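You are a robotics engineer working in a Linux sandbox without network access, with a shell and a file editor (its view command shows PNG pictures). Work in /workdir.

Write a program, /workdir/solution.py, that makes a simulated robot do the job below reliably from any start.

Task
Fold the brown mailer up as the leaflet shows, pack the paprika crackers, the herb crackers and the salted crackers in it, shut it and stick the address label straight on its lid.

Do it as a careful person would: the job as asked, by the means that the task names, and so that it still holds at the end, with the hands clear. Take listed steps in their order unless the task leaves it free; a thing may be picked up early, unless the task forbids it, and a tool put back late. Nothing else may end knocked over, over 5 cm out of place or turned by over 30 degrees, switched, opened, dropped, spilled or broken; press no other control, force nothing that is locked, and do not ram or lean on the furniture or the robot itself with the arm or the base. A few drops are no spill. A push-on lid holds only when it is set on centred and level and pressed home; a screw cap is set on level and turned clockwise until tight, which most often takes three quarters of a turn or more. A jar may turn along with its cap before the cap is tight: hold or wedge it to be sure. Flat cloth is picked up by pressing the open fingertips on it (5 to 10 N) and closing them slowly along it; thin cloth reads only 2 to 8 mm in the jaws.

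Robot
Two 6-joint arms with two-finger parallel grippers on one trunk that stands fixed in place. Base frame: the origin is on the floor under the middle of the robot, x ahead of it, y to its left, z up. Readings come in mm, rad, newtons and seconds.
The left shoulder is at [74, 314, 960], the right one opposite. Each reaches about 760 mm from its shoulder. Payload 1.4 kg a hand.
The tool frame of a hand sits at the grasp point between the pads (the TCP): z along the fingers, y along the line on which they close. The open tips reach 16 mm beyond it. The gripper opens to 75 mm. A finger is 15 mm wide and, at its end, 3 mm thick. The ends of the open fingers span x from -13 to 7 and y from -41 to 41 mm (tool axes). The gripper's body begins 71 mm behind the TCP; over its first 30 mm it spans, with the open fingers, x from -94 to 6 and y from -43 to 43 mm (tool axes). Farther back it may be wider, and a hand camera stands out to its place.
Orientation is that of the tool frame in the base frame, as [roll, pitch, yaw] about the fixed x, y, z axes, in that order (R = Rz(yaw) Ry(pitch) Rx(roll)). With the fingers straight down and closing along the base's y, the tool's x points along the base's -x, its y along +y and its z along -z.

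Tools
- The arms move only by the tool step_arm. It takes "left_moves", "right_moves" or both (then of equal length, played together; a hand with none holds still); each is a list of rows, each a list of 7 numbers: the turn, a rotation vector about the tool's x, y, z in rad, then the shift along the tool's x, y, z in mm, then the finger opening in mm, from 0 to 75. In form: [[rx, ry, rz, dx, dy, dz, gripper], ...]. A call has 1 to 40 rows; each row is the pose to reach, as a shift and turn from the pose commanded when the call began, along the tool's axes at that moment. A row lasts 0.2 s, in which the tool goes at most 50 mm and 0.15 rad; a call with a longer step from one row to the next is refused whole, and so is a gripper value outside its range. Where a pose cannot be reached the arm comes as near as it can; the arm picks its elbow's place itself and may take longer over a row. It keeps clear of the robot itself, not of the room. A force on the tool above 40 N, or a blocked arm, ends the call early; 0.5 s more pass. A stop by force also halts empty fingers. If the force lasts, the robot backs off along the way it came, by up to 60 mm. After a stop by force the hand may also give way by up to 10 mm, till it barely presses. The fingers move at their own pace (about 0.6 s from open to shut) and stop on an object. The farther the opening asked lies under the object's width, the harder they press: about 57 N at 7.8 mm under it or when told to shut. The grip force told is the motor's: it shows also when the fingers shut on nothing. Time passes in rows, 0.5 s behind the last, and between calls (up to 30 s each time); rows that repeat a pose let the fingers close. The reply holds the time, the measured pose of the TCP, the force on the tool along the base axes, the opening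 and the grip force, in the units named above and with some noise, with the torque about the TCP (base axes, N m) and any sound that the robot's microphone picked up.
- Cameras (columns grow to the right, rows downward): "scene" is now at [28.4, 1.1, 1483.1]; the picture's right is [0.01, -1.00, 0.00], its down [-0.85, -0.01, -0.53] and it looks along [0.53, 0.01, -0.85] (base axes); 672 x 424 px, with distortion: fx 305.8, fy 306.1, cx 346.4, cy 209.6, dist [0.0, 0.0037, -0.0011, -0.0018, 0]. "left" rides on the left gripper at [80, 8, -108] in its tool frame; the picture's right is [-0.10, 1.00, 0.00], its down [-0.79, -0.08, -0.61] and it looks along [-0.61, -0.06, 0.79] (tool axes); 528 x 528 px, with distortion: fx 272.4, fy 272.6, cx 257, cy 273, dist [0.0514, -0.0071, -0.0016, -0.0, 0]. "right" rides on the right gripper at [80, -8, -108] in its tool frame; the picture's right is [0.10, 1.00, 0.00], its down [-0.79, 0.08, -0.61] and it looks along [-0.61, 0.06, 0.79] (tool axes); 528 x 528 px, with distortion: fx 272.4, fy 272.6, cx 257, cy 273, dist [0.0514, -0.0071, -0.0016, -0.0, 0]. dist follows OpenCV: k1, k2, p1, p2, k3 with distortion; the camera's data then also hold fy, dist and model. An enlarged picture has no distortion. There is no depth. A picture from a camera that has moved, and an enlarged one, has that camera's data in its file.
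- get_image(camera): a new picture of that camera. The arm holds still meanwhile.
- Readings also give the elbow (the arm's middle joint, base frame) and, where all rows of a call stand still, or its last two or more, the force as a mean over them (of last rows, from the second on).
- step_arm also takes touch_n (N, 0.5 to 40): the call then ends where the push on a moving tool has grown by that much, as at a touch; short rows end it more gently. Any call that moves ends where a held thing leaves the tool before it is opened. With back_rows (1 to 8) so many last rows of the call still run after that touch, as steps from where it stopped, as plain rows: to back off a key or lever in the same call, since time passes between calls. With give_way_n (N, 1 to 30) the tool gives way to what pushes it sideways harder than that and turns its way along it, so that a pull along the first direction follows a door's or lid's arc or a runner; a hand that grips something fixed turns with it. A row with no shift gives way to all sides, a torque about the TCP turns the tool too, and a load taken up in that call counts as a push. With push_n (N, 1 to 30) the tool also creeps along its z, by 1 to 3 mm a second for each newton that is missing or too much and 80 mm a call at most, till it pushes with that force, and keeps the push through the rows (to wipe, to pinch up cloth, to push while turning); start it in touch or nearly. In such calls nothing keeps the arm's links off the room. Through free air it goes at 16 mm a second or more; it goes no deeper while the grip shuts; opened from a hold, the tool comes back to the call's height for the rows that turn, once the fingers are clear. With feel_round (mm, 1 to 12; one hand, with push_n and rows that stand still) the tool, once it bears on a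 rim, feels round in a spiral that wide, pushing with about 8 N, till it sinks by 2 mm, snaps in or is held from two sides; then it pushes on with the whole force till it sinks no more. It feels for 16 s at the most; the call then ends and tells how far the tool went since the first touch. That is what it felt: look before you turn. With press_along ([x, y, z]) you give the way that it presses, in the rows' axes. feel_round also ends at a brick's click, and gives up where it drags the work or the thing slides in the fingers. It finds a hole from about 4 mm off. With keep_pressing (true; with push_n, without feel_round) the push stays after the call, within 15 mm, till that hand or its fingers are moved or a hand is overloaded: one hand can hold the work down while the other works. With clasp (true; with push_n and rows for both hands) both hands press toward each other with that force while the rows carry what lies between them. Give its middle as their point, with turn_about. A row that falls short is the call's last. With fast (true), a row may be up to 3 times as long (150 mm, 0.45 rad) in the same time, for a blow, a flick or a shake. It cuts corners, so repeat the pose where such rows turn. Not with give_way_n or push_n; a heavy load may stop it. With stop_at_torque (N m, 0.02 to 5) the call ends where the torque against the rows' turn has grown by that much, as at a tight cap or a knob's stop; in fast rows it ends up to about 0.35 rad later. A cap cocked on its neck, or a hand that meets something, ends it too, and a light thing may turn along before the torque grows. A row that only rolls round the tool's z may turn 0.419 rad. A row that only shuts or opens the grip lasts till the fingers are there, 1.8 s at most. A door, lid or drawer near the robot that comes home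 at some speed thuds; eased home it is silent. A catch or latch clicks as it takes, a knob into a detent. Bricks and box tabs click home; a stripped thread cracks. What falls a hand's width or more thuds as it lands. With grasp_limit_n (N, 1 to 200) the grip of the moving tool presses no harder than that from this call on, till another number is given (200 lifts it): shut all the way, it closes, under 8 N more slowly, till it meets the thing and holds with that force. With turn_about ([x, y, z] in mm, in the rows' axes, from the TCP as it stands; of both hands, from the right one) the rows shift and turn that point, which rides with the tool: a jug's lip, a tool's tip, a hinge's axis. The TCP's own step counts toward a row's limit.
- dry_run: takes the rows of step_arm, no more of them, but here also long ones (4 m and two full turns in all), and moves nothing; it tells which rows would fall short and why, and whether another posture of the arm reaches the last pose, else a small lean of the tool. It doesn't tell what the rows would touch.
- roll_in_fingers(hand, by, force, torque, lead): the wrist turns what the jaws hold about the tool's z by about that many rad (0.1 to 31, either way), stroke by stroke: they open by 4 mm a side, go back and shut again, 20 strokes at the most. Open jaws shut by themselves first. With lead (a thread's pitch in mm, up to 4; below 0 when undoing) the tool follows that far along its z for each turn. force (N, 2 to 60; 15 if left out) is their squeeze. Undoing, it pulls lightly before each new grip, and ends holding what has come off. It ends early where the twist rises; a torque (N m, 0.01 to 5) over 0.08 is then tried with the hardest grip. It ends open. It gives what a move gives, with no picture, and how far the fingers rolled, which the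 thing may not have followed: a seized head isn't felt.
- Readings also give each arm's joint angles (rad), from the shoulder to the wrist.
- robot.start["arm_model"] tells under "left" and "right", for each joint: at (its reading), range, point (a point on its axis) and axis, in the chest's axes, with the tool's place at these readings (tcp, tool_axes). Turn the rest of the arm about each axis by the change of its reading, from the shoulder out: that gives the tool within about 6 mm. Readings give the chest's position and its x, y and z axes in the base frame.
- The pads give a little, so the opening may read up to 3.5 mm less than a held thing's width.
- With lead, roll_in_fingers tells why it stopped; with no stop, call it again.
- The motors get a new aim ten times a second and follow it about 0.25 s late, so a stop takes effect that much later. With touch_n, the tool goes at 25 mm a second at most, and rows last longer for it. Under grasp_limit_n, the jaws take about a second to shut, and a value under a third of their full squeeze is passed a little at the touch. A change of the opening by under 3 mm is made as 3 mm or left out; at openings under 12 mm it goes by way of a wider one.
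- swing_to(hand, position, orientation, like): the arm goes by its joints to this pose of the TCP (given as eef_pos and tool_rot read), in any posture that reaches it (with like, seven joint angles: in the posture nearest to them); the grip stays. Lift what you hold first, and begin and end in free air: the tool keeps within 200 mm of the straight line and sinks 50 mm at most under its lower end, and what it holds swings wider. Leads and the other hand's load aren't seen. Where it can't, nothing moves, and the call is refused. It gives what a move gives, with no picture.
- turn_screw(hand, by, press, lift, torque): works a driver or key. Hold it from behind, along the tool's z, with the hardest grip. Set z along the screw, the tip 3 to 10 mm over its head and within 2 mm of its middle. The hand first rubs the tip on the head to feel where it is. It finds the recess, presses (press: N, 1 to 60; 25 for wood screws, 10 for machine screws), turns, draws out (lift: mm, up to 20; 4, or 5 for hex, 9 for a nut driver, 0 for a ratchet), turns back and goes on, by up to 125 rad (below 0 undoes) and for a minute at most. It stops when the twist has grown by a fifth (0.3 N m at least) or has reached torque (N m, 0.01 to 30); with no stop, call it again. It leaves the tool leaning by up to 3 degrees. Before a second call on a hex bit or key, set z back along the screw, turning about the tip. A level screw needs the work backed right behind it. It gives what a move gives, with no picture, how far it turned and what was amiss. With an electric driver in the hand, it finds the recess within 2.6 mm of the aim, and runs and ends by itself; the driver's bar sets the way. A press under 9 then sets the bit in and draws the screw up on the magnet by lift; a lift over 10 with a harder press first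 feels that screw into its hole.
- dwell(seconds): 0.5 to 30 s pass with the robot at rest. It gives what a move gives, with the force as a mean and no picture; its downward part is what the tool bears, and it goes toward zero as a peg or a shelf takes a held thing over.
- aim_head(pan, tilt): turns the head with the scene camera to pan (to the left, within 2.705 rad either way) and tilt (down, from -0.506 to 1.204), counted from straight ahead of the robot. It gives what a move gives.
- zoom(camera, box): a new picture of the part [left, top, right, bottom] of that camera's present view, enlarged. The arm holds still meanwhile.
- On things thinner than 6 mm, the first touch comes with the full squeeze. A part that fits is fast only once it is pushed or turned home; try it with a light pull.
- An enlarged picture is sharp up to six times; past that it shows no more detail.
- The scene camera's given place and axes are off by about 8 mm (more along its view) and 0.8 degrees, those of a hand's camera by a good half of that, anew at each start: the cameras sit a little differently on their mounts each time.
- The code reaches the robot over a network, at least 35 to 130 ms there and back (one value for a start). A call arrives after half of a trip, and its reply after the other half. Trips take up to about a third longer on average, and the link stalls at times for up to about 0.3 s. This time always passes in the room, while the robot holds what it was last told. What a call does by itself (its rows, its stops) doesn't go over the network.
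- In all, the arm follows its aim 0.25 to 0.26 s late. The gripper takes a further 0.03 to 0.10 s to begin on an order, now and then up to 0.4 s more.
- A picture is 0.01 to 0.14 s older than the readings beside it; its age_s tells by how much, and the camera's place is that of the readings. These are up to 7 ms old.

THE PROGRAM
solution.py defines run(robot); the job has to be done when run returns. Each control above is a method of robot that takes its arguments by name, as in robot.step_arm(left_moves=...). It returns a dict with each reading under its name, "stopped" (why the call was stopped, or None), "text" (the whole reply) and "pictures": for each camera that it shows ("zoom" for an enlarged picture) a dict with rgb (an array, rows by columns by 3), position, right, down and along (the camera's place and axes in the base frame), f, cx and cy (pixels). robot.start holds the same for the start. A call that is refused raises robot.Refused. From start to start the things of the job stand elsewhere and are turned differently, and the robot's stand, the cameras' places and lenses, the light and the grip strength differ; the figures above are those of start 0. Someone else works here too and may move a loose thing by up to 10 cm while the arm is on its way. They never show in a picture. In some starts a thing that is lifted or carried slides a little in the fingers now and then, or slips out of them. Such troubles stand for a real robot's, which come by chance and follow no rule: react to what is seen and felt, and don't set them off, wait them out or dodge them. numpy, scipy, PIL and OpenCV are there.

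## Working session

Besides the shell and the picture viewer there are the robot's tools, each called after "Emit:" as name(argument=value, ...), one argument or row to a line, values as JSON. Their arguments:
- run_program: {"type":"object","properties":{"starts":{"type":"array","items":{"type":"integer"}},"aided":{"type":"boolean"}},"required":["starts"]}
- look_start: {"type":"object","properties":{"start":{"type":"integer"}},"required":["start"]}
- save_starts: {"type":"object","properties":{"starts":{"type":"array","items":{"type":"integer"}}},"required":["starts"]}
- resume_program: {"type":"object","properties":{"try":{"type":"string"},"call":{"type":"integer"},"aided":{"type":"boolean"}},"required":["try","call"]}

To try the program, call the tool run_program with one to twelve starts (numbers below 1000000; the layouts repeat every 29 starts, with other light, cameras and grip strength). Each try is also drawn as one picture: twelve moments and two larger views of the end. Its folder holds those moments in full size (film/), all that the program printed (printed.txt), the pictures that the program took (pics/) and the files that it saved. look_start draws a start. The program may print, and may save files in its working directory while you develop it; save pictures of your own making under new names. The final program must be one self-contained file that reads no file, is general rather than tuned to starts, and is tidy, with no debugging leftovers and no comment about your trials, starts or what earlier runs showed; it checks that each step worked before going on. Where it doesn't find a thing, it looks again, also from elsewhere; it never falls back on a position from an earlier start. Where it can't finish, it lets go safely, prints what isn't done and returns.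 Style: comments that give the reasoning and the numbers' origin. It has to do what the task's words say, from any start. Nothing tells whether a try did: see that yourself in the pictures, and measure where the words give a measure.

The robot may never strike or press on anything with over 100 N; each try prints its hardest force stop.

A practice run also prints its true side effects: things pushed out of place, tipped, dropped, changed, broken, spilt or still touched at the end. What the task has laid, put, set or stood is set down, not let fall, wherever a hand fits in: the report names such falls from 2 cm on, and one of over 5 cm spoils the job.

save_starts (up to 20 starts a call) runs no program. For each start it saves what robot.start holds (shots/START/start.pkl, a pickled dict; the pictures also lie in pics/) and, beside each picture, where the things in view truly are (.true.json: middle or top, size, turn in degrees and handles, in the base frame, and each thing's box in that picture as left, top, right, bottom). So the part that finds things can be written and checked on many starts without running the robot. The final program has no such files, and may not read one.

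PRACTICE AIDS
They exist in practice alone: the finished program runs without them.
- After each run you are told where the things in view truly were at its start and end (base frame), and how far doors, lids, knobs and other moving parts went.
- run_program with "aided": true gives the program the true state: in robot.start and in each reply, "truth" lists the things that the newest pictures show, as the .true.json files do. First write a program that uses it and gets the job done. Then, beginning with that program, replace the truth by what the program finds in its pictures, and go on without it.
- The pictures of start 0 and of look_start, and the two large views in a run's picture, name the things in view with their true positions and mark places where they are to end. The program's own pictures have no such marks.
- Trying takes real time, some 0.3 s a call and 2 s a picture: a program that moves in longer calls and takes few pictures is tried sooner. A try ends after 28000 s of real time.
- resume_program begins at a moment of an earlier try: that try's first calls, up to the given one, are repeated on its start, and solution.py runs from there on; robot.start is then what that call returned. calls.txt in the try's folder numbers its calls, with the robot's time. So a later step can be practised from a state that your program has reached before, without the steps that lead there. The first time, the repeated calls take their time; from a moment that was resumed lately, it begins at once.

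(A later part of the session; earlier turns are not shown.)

```bash
cd /workdir; ls; wc -l m/*.py; cat mk.sh; cat m/x_dev.py
```

```text
cache
cache.py
cal1.py
cal2.py
calout.pkl
cals.pkl
ed.py
f1.txt
f2.txt
fake.py
fake2.py
fixes.pkl
id1.py
id2.py
id3.py
kin.py
ld.py
lg.sh
log.txt
m
m_081
mk.sh
mont.py
ov.py
pics
pr.py
rect.py
runs
s1.py
s10.py
s11.py
s12.py
s13.py
s2.py
s3.py
s4.py
s5.py
s6.py
s7.py
s8.py
s9.py
sh.sh
shots
solution.py
src
start0
t1.py
t10.py
t2.py
t3.py
t4.py
t5.py
t6.py
t7.py
t8.py
t9.py
   224 m/a_geom.py
    98 m/b_mailer.py
   351 m/c_motion.py
   166 m/d_vision.py
   176 m/e_calib.py
   124 m/f_plan.py
   288 m/g_walls.py
   193 m/h_sides.py
   323 m/i_pack.py
   221 m/k_job.py
    29 m/x_collect.py
   129 m/x_dev.py
  2322 total
# usage: bash mk.sh "dict(...)"  -> dev build; no argument -> final build
cd /workdir
if [ -z "$1" ]; then cat m/[a-w]_*.py > solution.py; else (cat m/[a-w]_*.py; echo "CFG=$1"; cat m/x_dev.py) > solution.py; fi
python3 -c "exec(open('solution.py').read())" && wc -l solution.py
import pickle, sys, time, traceback, os
LOG=open('log.txt','w')
np.set_printoptions(precision=1,suppress=True,linewidth=200)
def log(*a): print(*a,file=LOG,flush=True)
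NAMES={'front wall':'front','back wall':'back','lid':'lid','tuck flap':'tuck'}
for _h in SIDE: NAMES.update({f'{_h} {a}':f'{_h} {b}' for a,b in (('outer wall','outer'),('wall top','top'),('inner wall','inner'),('front ear','front ear'),('back ear','back ear'),('lid wing','wing'))})
def short(k): return ''.join(w[0] for w in k.split()) if ' ' in k else k[0].upper()
class Spy:
    def __init__(s,r): s.r=r; s.start=r.start; s.Refused=r.Refused; s.n=0; s.T={}; s.fresh={}; s.age={}; s.note(r.start)
    def note(s,rep):
        s.fresh={t['name']:t for t in rep.get('truth',[])}; s.T.update(s.fresh); s.age.update(dict.fromkeys(s.fresh,s.n))
    def __getattr__(s,name):
        f=getattr(s.r,name)
        def call(**k):
            s.n+=1; rep=f(**k); s.note(rep); return rep
        return call
def where():
    f=[x.name for x in traceback.extract_stack() if x.name not in('bring_and','<lambda>','work','go','play','send','run','work_through','look','dev_work','<module>','call','where','main','look_afresh')]
    return '/'.join(f[-2:])
class DevJob(Job):
    gauge=None; shown=None; looks=0
    def true_state(s,T=None):
        T=s.robot.T if T is None else T; m=T.get('brown mailer'); pl=None
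        if m and s.gauge is not None:
            t0,c0=s.gauge; p=np.array([*m['centre'][:2],m['yaw']+90.]); pl=np.r_[c0[:2]+rot(Z,c0[2]-t0[2])[:2,:2]@(p-t0)[:2],(p[2]+c0[2]-t0[2]+90)%180-90]
        return pl,{NAMES[k[13:]]:float(t['now']) for k,t in T.items() if k[13:] in NAMES and 'now' in t}
    def changes(s):
        if s.gauge is None: return ''
        pl,a=s.true_state(); o=[]; s.shown=s.shown or {}
        for k,v in a.items():
            if abs(v-s.shown.get(k,0))>2.5: s.shown[k]=v; o.append('%s=%d'%(short(k),v))
        d=np.r_[((pl-s.place)[:2])@s.axes[:2,:2],pl[2]-s.place[2],s.robot.T['brown mailer']['tilt']]
        if np.abs(d-s.shown.get('d',0)).max()>1.9: s.shown['d']=d; o.append('off(%d,%d,%d) tilt %d'%tuple(np.round(d)))
        for k,t in s.robot.T.items():
            if 'mailer' not in k and 'centre' in t:
                v=np.r_[t['centre'],t.get('yaw',0),t.get('tilt',0)]
                if k in s.shown and np.abs(v-s.shown[k]).max()>2.5:
                    m=s.robot.T['brown mailer']; l=rot(Z,m['yaw']+90).T@(v[:3]-[*m['centre'][:2],740]); o.append('%s(%d,%d,%d|%d,%d)'%(k.split()[0][:5],*l,(v[3]-m['yaw']+180)%180-90,v[4])); s.shown[k]=v
                s.shown.setdefault(k,v)
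        return ' '.join(o)
    def send(s,rows,options):
        hs=list(rows); n=len(rows[hs[0]]); h0=len(s.heard)
        try: return super().send(rows,options)
        finally:
            o=[]
            for h in hs:
                w=s.waypoint(h,s.true_joints(h),0); a=s.aim(h); F=s.axes.T@s.reply[h+'_ft_force']
                o.append('%s(%d,%d,%d) e(%d,%d,%d) F(%d,%d,%d) w%.1f'%(h[0].upper(),*np.round(a.P),*np.round(w.P-a.P),*np.round(F),s.width(h)))
            if s.gauge is not None: log('%d %.0fs %s x%d'%(s.robot.n,s.reply['time'],where(),n),*o,s.changes(),s.heard[h0:],'STOP '+s.reply['stopped'][:90] if s.reply['stopped'] else '',*[k for k in s.reply if 'out of reach' in k])
    def carry(s,hand,place,way=None): log('carry',hand,s.place,'->',np.array(place)); super().carry(hand,place,way)
    def survey(s):
        key='/workdir/cache/%d_%d_%d.pkl'%tuple(np.round(s.robot.start['left_eef_pos'])+np.round(s.robot.start['right_eef_pos']))
        key=key.replace('.pkl','_%d.pkl'%int(s.robot.start['pictures']['scene']['f']*10))
        if CFG.get('cache') and os.path.exists(key):
            for hand in sorted(SIDE, key=lambda hand: -SIDE[hand] * s.reply[hand + '_eef_pos'][1]): s.swing(hand,park_joints(SIDE[hand]))
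            s.robot.aim_head(pan=0,tilt=HEAD_TILT); rows={h:a.row for h,a in s.arms.items()}; rep=s.reply
            s.restore(pickle.load(open(key,'rb'))); s.reply=rep; s.overview()
            for h,a in s.arms.items(): a.rest_at(rows[h].command,75)
            s.lead=choose_lead(s)
        else:
            super().survey(); pickle.dump(s.state(),open('survey.pkl','wb')); open('key.txt','w').write(key)
        m=s.robot.T.get('brown mailer')
        if m: s.gauge=np.array([*m['centre'][:2],m['yaw']+90.]),s.place.copy(); log('gauge',*s.gauge,'table',s.table_z,s.edge_x,{k:b.centre for k,b in s.things.items()})
    def state(s):
        d={k:v for k,v in s.__dict__.items() if k not in('robot','arms','reply','things','scene')}
        d['arms']={h:{k:(tuple(v) if k=='row' else v) for k,v in a.__dict__.items()} for h,a in s.arms.items()}
        d['things']={k:tuple(b) for k,b in s.things.items()}; d['reply']={k:v for k,v in s.reply.items() if k not in('pictures','truth')}
        d['scene']=dict(s.scene.__dict__,rgb=None) if s.scene else None
        return pickle.loads(pickle.dumps(d))
    def restore(s,d):
        d=pickle.loads(pickle.dumps(d))
        for h,a in d.pop('arms').items(): s.arms[h].__dict__.update(a,row=Row(*a['row']))
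        s.things={k:Block(*b) for k,b in d.pop('things').items()}; sc=d.pop('scene'); s.scene=View.__new__(View); s.scene.__dict__.update(sc); s.__dict__.update(d)
    def zoom_on(s,*a,**k):
        v=super().zoom_on(*a,**k); s.zooms=None; DevJob.last=v; return v
    def record(s,kind,before,view,**more):
        with open('data.pkl','ab') as f: pickle.dump(dict(kind=kind,n=s.robot.n,where=where(),state=before,view=dict(view.__dict__),true=s.true_state(),fresh=s.true_state(s.robot.fresh),T=dict(s.robot.T),age=dict(s.robot.age),**more),f)
    def hand_view(s,hand):
        v=super().hand_view(hand); s.record('hand',s.state(),v,hand=hand); return v
    def look(s,*doubtful):
        before=s.state()
        if CFG.get('truth'):
            s.zoom_on(s.card()@s.axes.T+s.origin,35); pl,a=s.true_state()[0],s.true_state({k:t for k,t in s.robot.T.items() if s.robot.age.get(k,0)>=s.robot.n-(2 if NAMES.get(k[13:]) in doubtful else 0)})[1]; s.record('look',before,DevJob.last,doubtful=doubtful)
            log(s.robot.n,'LOOK',where(),'place err',pl-s.place,' '.join('%s %d>%d'%(short(k),s.angles[k],v) for k,v in a.items() if abs(v-s.angles[k])>5),'unseen',*[short(k) for k in s.angles if k not in a])
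            s.place=pl; s.angles.update(a)
        else:
            c=time.process_time()
            try: super().look(*doubtful)
            finally:
                s.record('look',before,DevJob.last,doubtful=doubtful,got=(s.place.copy(),dict(s.angles))); pl,a=s.true_state()
                if pl is not None: log(s.robot.n,'LOOK',where(),'%.1fs'%(time.process_time()-c),'moved',s.place-before['place'],'err',s.place-pl,' '.join('%s %d>%d(%d)'%(short(k),before['angles'][k],s.angles[k],v) for k,v in a.items() if abs(v-s.angles[k])>4 or k in doubtful))
                else: log(s.robot.n,'LOOK',where(),'moved',s.place-before['place'],' '.join('%s %d>%d'%(short(k),before['angles'][k],v) for k,v in s.angles.items() if abs(v-before['angles'][k])>5 or k in doubtful))
    def steps(s):
        out=super().steps()
        def wrap(name,work,done):
            def dev_work(job):
                log('=====',name,'call',job.robot.n,'t %.0f'%job.reply['time'],'wall %.0f'%(time.time()-T0),job.place)
                with open('check.pkl','ab') as f: pickle.dump((job.robot.n,name,job.state(),dict(job.robot.T)),f)
                if name==CFG.get('until') or time.time()-T0>CFG.get('wall',1e9): raise Quit(name)
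                try: work(job)
                except Trouble as t:
                    log('TROUBLE',name,t); job.troubles=getattr(job,'troubles',0)+1
                    if job.eyes: job.record('trouble',job.state(),job.zoom_on(job.card()@job.axes.T+job.origin,90))
                    if job.troubles>CFG.get('troubles',99): raise Quit(f'{name}: {t}')
                    raise
            return name,dev_work,done
        return [wrap(*x) for x in out]
class Quit(Exception): pass
def loads(path):
    with open(path,'rb') as f:
        while True:
            try: yield pickle.load(f)
            except EOFError: return
def run(robot):
    global T0,JOB; T0=time.time(); spy=Spy(robot); JOB=job=DevJob(spy)
    for folder,call in CFG.get('resume',()):
        for n,name,d,T in loads(f'/workdir/runs/{folder}/check.pkl'):
            if n==call and abs(d['reply']['time']-robot.start.get('time',d['reply']['time']))<CFG.get('dt',3) and job.eyes is None: job.restore(d); spy.n=n; spy.T=dict(T,**spy.T); log('resumed',folder,n,name,robot.start.get('time'),d['reply']['time'])
    try: work_through(job,CFG.get('tries',4)); print('left:',[x[0] for x in job.steps()[job.progress:]][:1],'t %.0f wall %.0f'%(job.reply['time'],time.time()-T0))
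    except Quit as q: print('quit at',q,'t %.0f wall %.0f'%(job.reply['time'],time.time()-T0))
    except Exception: log(traceback.format_exc()); print(traceback.format_exc()[-400:])

def FLATTEN(job,hand):
    global VARIANT
    if isinstance(job,Job):
        VARIANT=(FIRST.get(tuple(np.round(job.gauge[0][:2]).astype(int)),0)+getattr(job,'flats',0))%3; job.flats=getattr(job,'flats',0)+1; log('VARIANT',VARIANT)
    else: VARIANT=(FIRST.get(tuple(np.round(JOB.gauge[0][:2]).astype(int)),0)+getattr(JOB,'flats',0))%3
    [flatten_front,lambda j,h:flatten_front(j,h,143),flatten_solo][VARIANT](job,hand)
FIRST={(451,-2):0,(408,-48):0,(350,-6):0,(477,116):1,(450,-120):1,(455,-81):1,(434,-57):2,(426,41):2}
```

```bash
cd /workdir; cat m/g_walls.py
```

```text
# ------------------------------------------------------------------ grips

OVERHANG_AT = 45.0  # the table's edge lies this far in front of the base's middle when the blank is see-sawed
FRONT_HELD = 85.0  # short of upright, so that the front ears swing clear of the base


def wall_axes(end, angle):
    """Crease point, direction up the wall and inward normal of the front (-1) or the back (1) wall."""
    return (np.array([end * WALL_X, 0, CARD / 2]), np.array([end * cos(angle), 0, sin(angle)]),
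            np.array([-end * sin(angle), 0, cos(angle)]))


def wall_grip(hand, end, angle, y=45, lean=30, height=30):
    """Over a wall's top edge, the hand leaning to its own side."""
    s = SIDE[hand]
    crease, up, inward = wall_axes(end, angle)
    return at(crease + s * y * Y + height * up, frame(-cos(lean) * up - s * sin(lean) * Y, s * inward), 0)


def lid_grip(hand, panel, angles, up, y, slant, off=0):
    """On the lid or one of its flaps, `up` from the lid's crease; the fingers slant from that direction to the side."""
    s = SIDE[hand]
    R, t = folded({'back': 90, **angles})[panel]
    return at(R @ [LID_X + up, s * y, off] + t, frame(R @ [-cos(slant), -s * sin(slant), 0], -s * R[:, 2]), 0)


def take(job, hand, way, panel, opening=36, back=50, limits=()):
    """Come along the fingers' line with open jaws and grip a panel."""
    job.move(hand, drawn_back(way, back, opening))
    job.go({hand: [opened(way, opening)] + [way] * 3}, 15)
    job.expect_grip(hand, *limits)
    job.holds[hand] = panel


def let_go(job, hand, opening=30, back=50):
    way = job.aim(hand)
    job.go({hand: [way] + [opened(way, opening)] * 2 + [drawn_back(way, back, opening)]}, 20)
    job.holds[hand] = None


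def bear(job, hand, newtons=10):
    """The mailer weighs 0.6 N; it only stays put while a hand bears down on it."""
    job.go({hand: pressing(None, newtons)})


def bring(job, work):
    """Carry the mailer, by the hand that holds it, to where some work goes best."""
    place = best_place(job, work)[0]
    if np.abs(place - job.place).max() > 1:
        job.carry(next(hand for hand in SIDE if job.holds[hand]), place)


def bring_and(job, work):
    bring(job, work)
    work(job)


def take_front(job, hand):
    job.look('front')
    front = job.angles['front']
    tilt = np.clip(front, 82, 95)  # a hand in line with a wall that leans out would come too near the trunk
    take(job, hand, shifted(wall_grip(hand, -1, tilt), 45 * (cos(tilt) - cos(front)) * X), 'front', 44)
    job.go({hand: [wall_grip(hand, -1, FRONT_HELD)]}, 10)
    job.angles['front'] = FRONT_HELD


def hold_front(job, hand):
    """Have this hand hold the front wall, taking over from the other one if need be."""
    def take_over(job):
        let_go(job, other(hand))
        job.move(other(hand))
        take_front(job, hand)
    if 'front' not in job.holds.values():
        job.release()
        lack = {h: best_place(job, lambda job: take_front(job, h), job.place[None])[1] for h in SIDE}
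        take_front(job, hand if lack[hand] < lack[other(hand)] + 100 else other(hand))
    if not job.holds[hand]:
        bring_and(job, take_over)


# ------------------------------------------------------------------ front and back walls

def wing_grip(hand, back, droop, slant=75):
    """On a lid wing with the back wall at an angle; `droop` keeps the hand's body above the card's plane."""
    return lid_grip(hand, hand + ' wing', {'back': back, hand + ' wing': droop}, 56, 100, slant)


def push_out(job, hand):
    """No finger gets under flat card, so both hands push the blank by its side flaps till it overhangs the table."""
    def behind(x, z, force=(0, 0, 0)):
        return {h: [at([x, s * 188, z], rot(Y, -12) @ DOWN, 0, force)] for h, s in SIDE.items()}
    x = max(job.edge_x + OVERHANG_AT, 292)  # any nearer, and the trunk is in the way
    if job.place[0] < x + 8:
        return
    places = grid(x, job.place[1] + np.array([-0.2, 0, 0.2]) * (job.place[0] - x), np.arange(-12, 13, 4))
    place = best_place(job, lambda job: grip_blank(job, hand), places)[0]
    for h, ways in behind(70, 50).items():
        job.move(h, ways[0])
    job.expect_unmoved()
    job.go(behind(70, 12))
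    job.go(behind(70, 1, -2 * Z), 3)
    job.go(behind(60, 1, (-1.5, 0, -2)), 4)
    job.place = place
    job.go(behind(60, 1, (-1.5, 0, -2)), 12)
    job.go(behind(68, 15))
    job.go(behind(75, 60))


def grip_blank(job, hand):
    """One hand see-saws the overhang, which lifts the lid's end; the other grips a wing there."""
    helper, s = other(hand), SIDE[hand]
    point, axis = job.edge_line
    finger = at([-98, -s * 30, CARD], rot(Y, 22) @ rot(X, s * 15) @ rot(Z, s * 90) @ DOWN, 0)

    def seesaw(by):
        return at(turned(finger, rot(axis, -by), point).P, force=-1.2 * Z)
    grip = turned(wing_grip(hand, 0, 28), rot(axis, -22), point)
    job.move(hand, drawn_back(grip, 60, 60))
    job.move(helper, shifted(finger, 40 * Z))
    job.go({helper: [shifted(finger, 8 * Z)]}, 15)
    job.go({helper: [finger, seesaw(11), seesaw(21)]}, 5)
    job.go({hand: [opened(grip, 60)] + [grip] * 3}, 20)
    job.expect_grip(hand)
    job.holds[hand] = hand + ' wing'
    job.go({helper: [at(seesaw(15).P + 15 * Z), shifted(finger, 60 * Z)]}, 20)


def dangling(way, pitch):
    """With the blank's front edge on the table and its far end lifted."""
    return turned(way, rot(Y, -pitch), -114 * X)


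def lid_fork(hand, back, droop, force=1.4, opening=24, up=66, y=70):
    """Open jaws round the lid's edge: they push it without fighting the crease's own path."""
    crease, along, inward = wall_axes(1, back)
    P = crease + (LID_X - WALL_X + up) * along + SIDE[hand] * y * Y + (opening - CARD) / 2 * inward
    slant = 75 - 0.3 * max(0, back - 90)  # past upright, the wrist needs the fingers to point more downward
    return at(P, wing_grip(hand, back, droop, slant).R, opening, force * inward)


def crease_back(job, hand):
    """The helper presses the base down while the wing is raised, and the back wall's crease gives way."""
    helper, s = other(hand), SIDE[hand]
    finger = at([0, -s * 25, 3], rot(Y, -18) @ rot(X, s * 25) @ rot(Z, s * 90) @ DOWN, 0)
    job.go({hand: [dangling(wing_grip(hand, 0, 28), 15)]})
    job.move(helper, shifted(finger, 80 * Z))
    job.go({helper: [shifted(finger, 38 * Z)]}, 15)
    job.go({helper: [at(dangling(finger, pitch).P, force=-f * Z)
                     for pitch, f in ((12, 1), (8, 3), (4, 4), (0, 5), (0, 9), (0, 13))],
            hand: [loaded(dangling(wing_grip(hand, back, 28), pitch), f * wall_axes(1, back)[2], -0.08 * f * Y)
                   for pitch, back, f in ((15, 0, 0), (10, 10, 1), (5, 21, 1), (0, 33, 1))]}, 10)
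    job.angles.update({'back': 24, 'lid': 8, hand + ' wing': 28})
    job.look()
    job.holds[hand] = None
    job.go({hand: [lid_fork(hand, 36, 22, y=88), lid_fork(hand, 38, 18)]}, 12)
    job.go({hand: [lid_fork(hand, 60, 14), lid_fork(hand, 90, 8), lid_fork(hand, 65, 15, 0.5), lid_fork(hand, 42, 22, 0)]})
    job.angles.update({'back': 44, 'lid': 2, hand + ' wing': 8})
    job.go({helper: [job.aim(helper), shifted(finger, 20 * Z)]})


def overfold_back(job, hand):
    """The lid sweeps over the base, so the helper holds the side flap down instead."""
    helper, s = other(hand), SIDE[hand]
    flap = at([-12, -s * 197, 3], rot(X, s * 24) @ rot(Z, s * 78) @ DOWN, 64)
    job.move(helper, shifted(flap, 25 * Z))
    job.go({helper: [shifted(flap, 8 * Z)]})
    job.go({helper: pressing(flap.P, 15)}, 4)
    job.go({hand: [lid_fork(hand, *way, up=76) for way in ((65, 15, 0.7), (90, 5), (115, -3), (141, -8))]})
    job.go({hand: [lid_fork(hand, 115, -3, 0.7), lid_fork(hand, 90, 8, 0.3), lid_fork(hand, 61, 20, 0, 36, y=105)]})
    job.go({helper: [flap, shifted(flap, 50 * Z)], hand: [drawn_back(job.aim(hand), 55)]}, 20)
    job.angles.update({'back': 61, 'lid': 0})


def place_for_back(job, hand):
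    return best_place(job, lambda job: (crease_back(job, hand), overfold_back(job, hand)))


def choose_lead(job):
    """The hand that raises the back wall: the far one has more room at the lid, unless something cramps its helper."""
    return min(SIDE, key=lambda hand: place_for_back(job, hand)[1] + 3 * SIDE[hand] * job.place[1])


def raise_back(job, hand):
    job.release()
    job.park()
    job.look_afresh()
    if job.angles['back'] < 15:
        push_out(job, hand)
        job.look()
        if job.place[0] > max(job.edge_x + OVERHANG_AT, 292) + 15:
            raise Trouble('the blank does not overhang the table')
        grip_blank(job, hand)
        job.carry(hand, place_for_back(job, hand)[0], dangling(wing_grip(hand, 0, 28), 15))
        crease_back(job, hand)
    else:
        fork = lid_fork(hand, job.angles['back'], 22, 0, 44)
        fork = shifted(fork, -20 * wall_axes(1, job.angles['back'])[2])
        job.move(hand, drawn_back(fork, 90))
        job.go({hand: [fork]}, 20)
    overfold_back(job, hand)
    job.look('back')


def front_grip(hand, front, pitch=0):
    return turned(wall_grip(hand, -1, front, 60, 38), rot(Y, pitch), WALL_X * X)


def lift_front(job, hand):
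    """Pushing the creased back wall down by its wing tips the base up, and the other hand can grip the front wall."""
    helper, back = other(hand), job.angles['back']
    job.go({hand: [loaded(wing_grip(hand, *way), -Z) for way in ((45, 25), (back - 39, 28))]})
    job.pitch, job.angles['back'] = 33, back - 6
    # The hand stands at 20 degrees to the flat wall, as its wrist cannot turn further.
    take(job, helper, shifted(front_grip(helper, 20, 36), -12 * wall_axes(-1, 56)[2]), 'front', 56, 60)
    let_go(job, hand, 24, 70)
    job.move(hand)
    job.go({helper: [loaded(front_grip(helper, *way), moment=0.2 * Y) for way in ((30, 30), (45, 20), (62, 10), (80, 0))]},
           20)
    job.pitch = 0
    job.angles.update(front=80, back=back)


def overfold_front(job, hand, furthest):
    job.go({hand: [loaded(front_grip(hand, front), -2.5 * Z, 0.2 * Y) for front in np.linspace(90, furthest, 5)]})
    job.angles['front'] = furthest - 2


def flatten_front(job, hand, furthest=124):
    """The front wall has to stand by itself later, so it is folded right down on the base. The holder's wrist takes it
    part of the way; then this hand bears on its top edge with the slanting back of its fingers, and so does not slide it."""
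    holder, s = other(hand), SIDE[hand]

    def press(front, newtons, lift=0):
        crease, up, inward = wall_axes(-1, front)
        forward = np.clip((172 - front) * 0.8, 0, 20)
        gap = 4 + max(0, 21 * np.tan(np.radians(132 + forward - front)))
        return at(crease + 36 * up - gap * inward + s * 42 * Y + lift * Z, rot(X, -s * 18) @ rot(Y, forward) @ DOWN, 0,
                  newtons * unit([forward / 80, 0, -1]))
    overfold_front(job, holder, furthest)
    job.look()
    front = furthest - 2
    job.move(hand, press(front, 0, 45))
    job.go({hand: [press(front, 0, 10)]}, 15)
    job.go({hand: [press(front, 2), press(front, 4.5)]}, 4)
    let_go(job, holder, 26, 75)
    job.go({hand: [press(angle, 5.5) for angle in np.linspace(front, 172, 7)[1:]] + [press(178, 9), press(178, 12)]}, 6)
    job.expect_at(hand, 14)
    job.go({hand: [press(*stage) for stage in ((165, 4), (145, 3), (125, 1.5), (105, 0), (95, 0, 12), (95, 0, 50))]}, 12)
    job.angles['front'] = 92
    job.park()
    job.look('front', 'back')


def flatten_solo(job, hand):
    hand = other(hand)
    def press(front, tilt, opening, newtons):
        crease, up, inward = wall_axes(-1, front)
        tip = crease + (30 + (front - 150) / 5) * up + SIDE[hand] * 60 * Y - CARD / 2 * inward * (opening > 0)
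        return at(tip + opening / 2 * wall_axes(-1, tilt)[2], front_grip(hand, tilt).R, opening,
                  newtons * unit([0.28, 0, -1]))
    overfold_front(job, hand, 142)
    job.go({hand: [press(150, 150, 0, 4), press(150, 150, 0, 7.5)]})
    job.go({hand: [press(156, 146, 8, 7.5)] * 2 + [press(*stage) for stage in (
        (160, 134, 15, 7.5), (164, 118, 24, 7.5), (168, 102, 31, 7.5), (172, 90, 34, 8), (178, 86, 34, 11),
        (178, 86, 34, 13))]}, 6)
    job.expect_at(hand, 14)
    job.go({hand: [press(*stage) for stage in ((172, 90, 34, 7), (160, 90, 40, 5), (140, 90, 50, 3), (115, 88, 50, 1), (90, 85, 50, 0))]
            + [drawn_back(press(90, 85, 50, 0), 60)]}, 12)
    job.holds[hand] = None
    job.angles['front'] = 92
    job.park()
    job.look('front', 'back')


def FLATTEN(job, hand):
    flatten_front(job, hand)


def raise_front(job, hand):
    if job.angles['front'] < 25:
        job.release()
        take(job, hand, wing_grip(hand, job.angles['back'], 20), hand + ' wing', back=60)
        bring_and(job, lambda job: lift_front(job, hand))
    else:
        hold_front(job, other(hand))
    bring_and(job, lambda job: FLATTEN(job, hand))
```

```bash
cd /workdir; cat m/k_job.py m/b_mailer.py
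```

```text
# ------------------------------------------------------------------ the job

BOXES = ('paprika', 'herb', 'salted')
EAR_IN = 58.0  # an ear that rests this far in is swept the rest of the way by its side wall
HEAD_TILT = 1.03  # rad; shows the table from its edge to the leaflet


class Job(Hands):
    """The hands, and what the cameras have told about the room and the mailer."""

    def __init__(self, robot):
        super().__init__(robot)
        self.scene = None  # the scene camera's whole picture, as last taken
        self.scene_shift, self.scene_turn, self.eyes = np.zeros(3), np.eye(3), None  # calibrated
        self.lead = 'left'  # the hand that begins
        self.rolled, self.packed, self.labelled = set(), {}, False
        self.progress = 0  # how many steps are done

    def corrected(self, picture):
        view = View(picture)
        view.P, view.R = view.P + self.scene_shift, self.scene_turn @ view.R
        return view

    def overview(self):
        self.scene = self.corrected(self.robot.get_image(camera='scene')['pictures']['scene'])
        return self.scene

    def zoom_on(self, points, margin=0):
        """An enlarged scene picture that shows these points of the room."""
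        pixels = self.scene.project(np.vstack([points + shift for shift in grid((-margin, margin), (-margin, margin), 0)]))
        size = self.scene.size
        half = size * np.clip((np.ptp(pixels, axis=0) / size).max(), 1 / 6, 1) / 2  # beyond six times there is no more detail
        middle = np.clip((pixels.min(0) + pixels.max(0)) / 2, half, size - half)
        return self.corrected(self.robot.zoom(camera='scene', box=np.r_[middle - half, middle + half].tolist())['pictures']['zoom'])

    def find_blank(self):
        for pan in (0, 0.35, -0.35):
            self.robot.aim_head(pan=pan, tilt=HEAD_TILT)
            place = find_blank(self.overview(), self.table_z)
            if place is not None:
                return place
        raise Trouble('the flat mailer is not to be seen')

    def survey(self):
        """Find everything, and calibrate the arms and cameras on the blank."""
        for hand in sorted(SIDE, key=lambda hand: -SIDE[hand] * self.reply[hand + '_eef_pos'][1]):
            self.swing(hand, park_joints(SIDE[hand]))
        self.scene_shift, self.scene_turn = np.zeros(3), np.eye(3)
        self.place = self.find_blank()
        self.find_things()
        before = self.zoom_on(self.card() @ self.axes.T + self.origin, 35)
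        mounts = {hand: camera_mount(self.robot.start, hand) for hand in SIDE}
        shots, drags = {hand: [] for hand in SIDE}, {hand: [] for hand in SIDE}
        for hand in SIDE:
            for q in viewpoints(self, hand, View(self.robot.start['pictures'][hand]), mounts[hand], 11):
                rows = self.transit_rows(hand, self.waypoint(hand, q, 75))
                self.play({hand: rows + rows[-1:]})
                shots[hand].append(View(self.robot.get_image(camera=hand)['pictures'][hand]))
                drags[hand].append(rows[-1].drag)
            self.move(hand)
        if norm(find_blank(self.overview(), self.table_z) - self.place) > 8:
            raise Trouble('the blank was moved during the calibration')
        fit = Calibration(self.place, mounts, before, shots, {hand: np.array(drags[hand]) for hand in SIDE})
        if not fit.solve():
            raise Trouble('the calibration does not fit')
        self.scene_shift, self.scene_turn, self.place, self.table_z = fit.room(fit.x)
        self.eyes = {hand: fit.arm(hand, fit.x)[4:] for hand in SIDE}
        for hand, arm in self.arms.items():
            arm.offset, arm.sag, arm.shift, arm.tilt = fit.arm(hand, fit.x)[:4]
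            arm.rest_at(arm.row.command, arm.row.opening)
        self.overview()
        self.find_things()
        self.lead = choose_lead(self)

    def find_things(self):
        """The table's edge, and the obstacles on it. The leaflet stands at least 50 mm behind the blank."""
        self.edge_x = find_table_edge(self.scene, self.table_z)
        if self.edge_x is None:
            raise Trouble("the table's edge is not to be seen")
        behind = (self.card() @ self.axes.T + self.origin)[:, 0].max() + 45
        self.things['leaflet'] = Block(np.array([behind + 100, self.place[1], self.table_z + 150]), np.eye(3),
                                       np.array([100, 240, 150]))
        self.locate_tray()
        self.locate_feeder(find_feeder(self.scene, self.table_z, self.edge_x))

    def locate_tray(self):
        place = find_tray(self.scene, self.table_z, self.edge_x)
        if place is not None:
            self.things['tray'] = Block(np.array([*place[:2], self.table_z + TRAY[2] / 2]), rot(Z, place[2]), TRAY / 2)

    def locate_feeder(self, label):
        if label is not None:
            axes, length = rot(Z, label[2]), LABEL[0] / 2 + FEEDER_BEHIND + FEEDER[0] / 2
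            centre = np.array([*label[:2], self.table_z + FEEDER[2] / 2]) + axes[:, 0] * (length - LABEL[0]) / 2
            self.things['feeder'] = Block(centre, axes, np.array([length, *FEEDER[1:]]) / 2)

    def look(self, *doubtful):
        """Update the mailer's place and folds; the doubtful folds are searched over their whole range."""
        raise NotImplementedError

    def look_afresh(self):
        """With both hands parked: the mailer may be anywhere."""
        self.look(*self.angles)

    def expect_unmoved(self):
        place = self.place
        self.look()
        if np.abs(self.place - place).max() > 6:
            raise Trouble('the mailer has been moved')

    def expect_grip(self, hand, low=1.3, high=4.5):
        if not low < self.width(hand) < high:
            raise Trouble(f'the {hand} hand has not got what it should hold')

    def expect_at(self, hand, within):
        if norm(self.waypoint(hand, self.true_joints(hand), 0).P - self.aim(hand).P) > within:
            raise Trouble(f'the {hand} hand has not got where it should be')

    def hears_click(self):
        """Whether something has clicked since this was last asked."""
        heard, self.heard = self.heard, ''
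        return 'click' in heard

    def find_box(self, name):
        """x, y, height of the underside and turn of a cracker box: on the tray, else anywhere on the table."""
        tray = self.things.get('tray')
        areas = [(tray.centre[:2], (170, 170))] if tray else []
        areas += [((self.edge_x + x, y), (150, 170)) for x in (120, 360) for y in (300, 60, 540, -180)]
        for middle, half in areas:
            view = self.zoom_on(np.r_[middle, self.table_z][None], max(half))
            place = find_crackers(view, name, self.table_z + TRAY[2], self.edge_x, middle=middle, half=half)
            if place is not None:
                on_tray = tray and block_gap(np.r_[place[:2], tray.centre[2]], tray) < 0
                return np.array([*place[:2], self.table_z + (TRAY[2] - CRACKERS[2] if on_tray else 0), place[2]])
        raise Trouble(f'the {name} crackers are not to be seen')

    def hand_view(self, hand):
        view = View(self.robot.get_image(camera=hand)['pictures'][hand])
        P, R = self.arms[hand].pose(self.true_joints(hand))
        view.P, view.R = P + R @ self.eyes[hand][0], R @ self.eyes[hand][1]
        return view

    def find_box_below(self, name, box):
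        """The box again, from the hand that hovers over it."""
        place = find_crackers(self.hand_view(PACKER), name, box[2] + CRACKERS[2], self.edge_x, middle=box, half=(80, 80))
        return None if place is None else np.array([*place[:2], box[2], place[2]])

    def check_packed(self):
        self.look()

    def find_label(self):
        rough = find_feeder(self.overview(), self.table_z, self.edge_x)
        if rough is not None:
            height = self.table_z + FEEDER[2]
            view = self.zoom_on(np.r_[rough[:2], height][None], 70)
            place, share = fit_rectangle(view, view.logs().mean(-1), rough, LABEL, height)
            if share > 0.6:
                self.locate_feeder(place)
                return place
        raise Trouble('the label is not to be seen')

    def release(self):
        for hand in SIDE:
            if self.holds[hand]:
                let_go(self, hand, 40, 70)
                self.move(hand)

    def recover(self):
        """Let go of the card, back both hands off along their fingers, park them and look at what there is."""
        for hand, arm in self.arms.items():
            if arm.burden or np.abs(arm.row.q - park_joints(arm.side)).max() < 0.1:
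                continue
            try:
                let_go(self, hand, min(75, max(arm.row.opening, self.width(hand) + 24)), 60)
            except Trouble:
                self.holds[hand] = None
        self.pitch = 0
        self.park()
        self.look_afresh()

    def steps(self):
        """The leaflet's steps: name, work, and how to tell that it is done. Within a step, the sides
        are taken in the order that needs the fewest handovers."""
        a, one, two = self.angles, self.lead, other(self.lead)
        steps = [('survey the table', type(self).survey, self.eyes is not None),
                 ('raise the back wall', partial(raise_back, hand=one), a['back'] > 52),
                 ('raise the front wall', partial(raise_front, hand=one), a['front'] > 78)]
        steps += [(f'fold the {hand} ears in', partial(fold_ears, hand=hand),
                   min(a[hand + ' front ear'], a[hand + ' back ear']) > EAR_IN) for hand in (one, two)]
        steps += [(f'raise the {hand} side', partial(raise_flap, hand=hand), a[hand + ' outer'] > 22) for hand in (two, one)]
        steps += [(f'roll the {hand} side over', partial(roll_side, hand=hand), hand in self.rolled) for hand in (two, one)]
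        steps += [(f'pack cracker box {k + 1}', pack_one, len(self.packed) > k) for k in range(len(BOXES))]
        return steps + [("fold the lid's flaps", prepare_lid, min(a['left wing'], a['right wing']) > 82 and a['tuck'] > 42),
                        ('shut the lid', shut, a['lid'] > 80), ('stick the label on', put_label_on, self.labelled)]


def work_through(job, tries=4):
    left = tries
    while left and job.progress < len(job.steps()):
        name, work, _ = job.steps()[job.progress]
        try:
            work(job)
        except Trouble as trouble:
            print(f'{name}: {trouble}')
            try:
                job.recover()
            except Trouble as trouble:
                print(f'backing off: {trouble}')
        if job.steps()[job.progress][2]:
            job.progress, left = job.progress + 1, tries
        else:
            left -= 1
    job.release()
    job.park()


def run(robot):
    job = Job(robot)
    work_through(job)
    undone = [name for name, _, _ in job.steps()[job.progress:]]
    print('Not done: ' + ', '.join(undone) if undone else 'The mailer is packed, shut and labelled.')
# ------------------------------------------------------------------ the mailer

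# The mailer's frame: origin on the table under the middle of the base, x toward the lid,
# y to the left. All sizes were measured in pictures of the flat blank.
CARD = 2.8  # thickness; the creases lie in the card's middle plane
WALL_X, SIDE_Y, LID_X, TUCK_X = 56.5, 98.2, 114.5, 223.7  # where the main creases run on the blank

# A panel hangs on its parent by a crease through `crease`, and lies in direction `away` from it.
Panel = namedtuple('Panel', 'parent crease away outline')


def rectangle(x0, x1, y0, y1):
    return [(x0, y0), (x1, y0), (x1, y1), (x0, y1)]


def with_mirror(half):
    return half + [(x, -y) for x, y in half[::-1] if y]


def make_panels():
    panels = {
        'base': Panel(None, None, None, rectangle(-WALL_X, WALL_X, -SIDE_Y, SIDE_Y)),
        'front': Panel('base', (-WALL_X, 0), (-1, 0), with_mirror(
            [(-WALL_X, 95.5), (-114, 95.5), (-114, 10.5), (-108.6, 9), (-104.9, 5.2), (-103.5, 0)])),
        'back': Panel('base', (WALL_X, 0), (1, 0), rectangle(WALL_X, LID_X, -95.5, 95.5)),
        'lid': Panel('back', (LID_X, 0), (1, 0), rectangle(LID_X, TUCK_X, -87.7, 87.7)),
        'tuck': Panel('lid', (TUCK_X, 0), (1, 0), with_mirror(
            [(TUCK_X, -82.2), (254.5, -82.2), (262.5, -80.6), (269.3, -76), (273.9, -69.2), (275.5, -61)]))}
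    ear = [(59.3, 94.8), (112, 94.8), (110.3, 123.4), (96.3, 147.7), (62.8, 147.7), (59.3, 144.5)]
    inner = [(-53.5, 163), (53.5, 163), (50.8, 219.6), (40.5, 219.6), (38.5, 222.5), (20, 222.5), (18, 219.6),
             (-18, 219.6), (-20, 222.5), (-38.5, 222.5), (-40.5, 219.6), (-50.8, 219.6)]
    wing = [(117, 86), (217.2, 86), (200.3, 136.1), (163.5, 136.1), (147.8, 126.4), (131.3, 113.3), (123.5, 105),
            (117, 96)]
    for hand, s in SIDE.items():
        for name, parent, crease, outline, flip in (
                ('front ear', 'front', 94.8, ear, -1), ('back ear', 'back', 94.8, ear, 1),
                ('outer', 'base', SIDE_Y, rectangle(-58, 58, SIDE_Y, 156.3), 1),
                ('top', hand + ' outer', 156.3, rectangle(-54, 54, 156.3, 163), 1),
                ('inner', hand + ' top', 163, inner, 1), ('wing', 'lid', 86, wing, 1)):
            panels[f'{hand} {name}'] = Panel(parent, (0, s * crease), (0, s),
                                             [(flip * x, s * y) for x, y in outline][::flip * s])
    return panels


PANELS = make_panels()  # outlines run anticlockwise
BLANK = np.array(with_mirror([
    (-103.5, 0), (-104.9, 5.2), (-108.6, 9), (-114, 10.5), (-114, 95.5), (-112, 96), (-110.3, 123.4),
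    (-96.3, 147.7), (-62.8, 147.7), (-59.3, 144.5), (-58, 144.5), (-58, 157.3), (-53.5, 157.3), (-50.8, 219.6),
    (-40.5, 219.6), (-38.5, 222.5), (-20, 222.5), (-18, 219.6), (18, 219.6), (20, 222.5), (38.5, 222.5),
    (40.5, 219.6), (50.8, 219.6), (53.5, 157.3), (58, 157.3), (58, 144.5), (59.3, 144.5), (62.8, 147.7),
    (96.3, 147.7), (110.3, 123.4), (112, 96), (117, 96), (119.5, 99), (123.5, 105), (131.3, 113.3),
    (147.8, 126.4), (163.5, 136.1), (200.3, 136.1), (217.2, 87.7), (223.7, 87.7), (223.7, 82.2), (254.5, 82.2),
    (262.5, 80.6), (269.3, 76), (273.9, 69.2), (275.5, 61)]))[::-1]


def folded(angles):
    """For each panel the turn and shift that take its flat points (x, y, 0) to the mailer's frame."""
    poses = {'base': (np.eye(3), CARD / 2 * Z)}
    for name, panel in PANELS.items():
        if panel.parent:
            R, t = poses[panel.parent]
            crease = np.array([*panel.crease, 0.0])
            turn = rot([panel.away[1], -panel.away[0], 0], angles.get(name, 0.0))
            poses[name] = R @ turn, t + apply(R, crease - turn @ crease)
    return poses


def edge_points(outline, step):
    """Points along the longer edges of an outline, clear of its corners, with their outward normals."""
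    points, normals = [], []
    outline = np.asarray(outline, float)
    for a, b in zip(outline, np.roll(outline, -1, 0)):
        length = norm(b - a)
        if length >= 7:
            count, along = max(1, int((length - 4) / step)), (b - a) / length
            points += [[*(a + along * (2 + (length - 4) * (k + 0.5) / count)), 0] for k in range(count)]
            normals += [[along[1], -along[0], 0]] * count
    return np.array(points), np.array(normals)


def cover(outline):
    """Points on and in an outline, dense enough that no finger passes between them."""
    outline = np.array(outline, np.float32)
    low, high = outline.min(0), outline.max(0)
    rim = [np.linspace(a, b, int(norm(b - a) / 7) + 1, endpoint=False)
           for a, b in zip(outline, np.roll(outline, -1, 0))]
    inside = [(x, y) for x in np.arange(low[0] + 7, high[0] - 3, 14) for y in np.arange(low[1] + 7, high[1] - 3, 14)
              if cv2.pointPolygonTest(outline, (float(x), float(y)), False) > 0]
    return np.pad(np.vstack(rim + inside), ((0, 0), (0, 1)))


COVER = {name: cover(panel.outline) for name, panel in PANELS.items()}


def card_points(angles, skip=()):
    return np.vstack([COVER[name] @ R.T + t for name, (R, t) in folded(angles).items() if name not in skip])
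```

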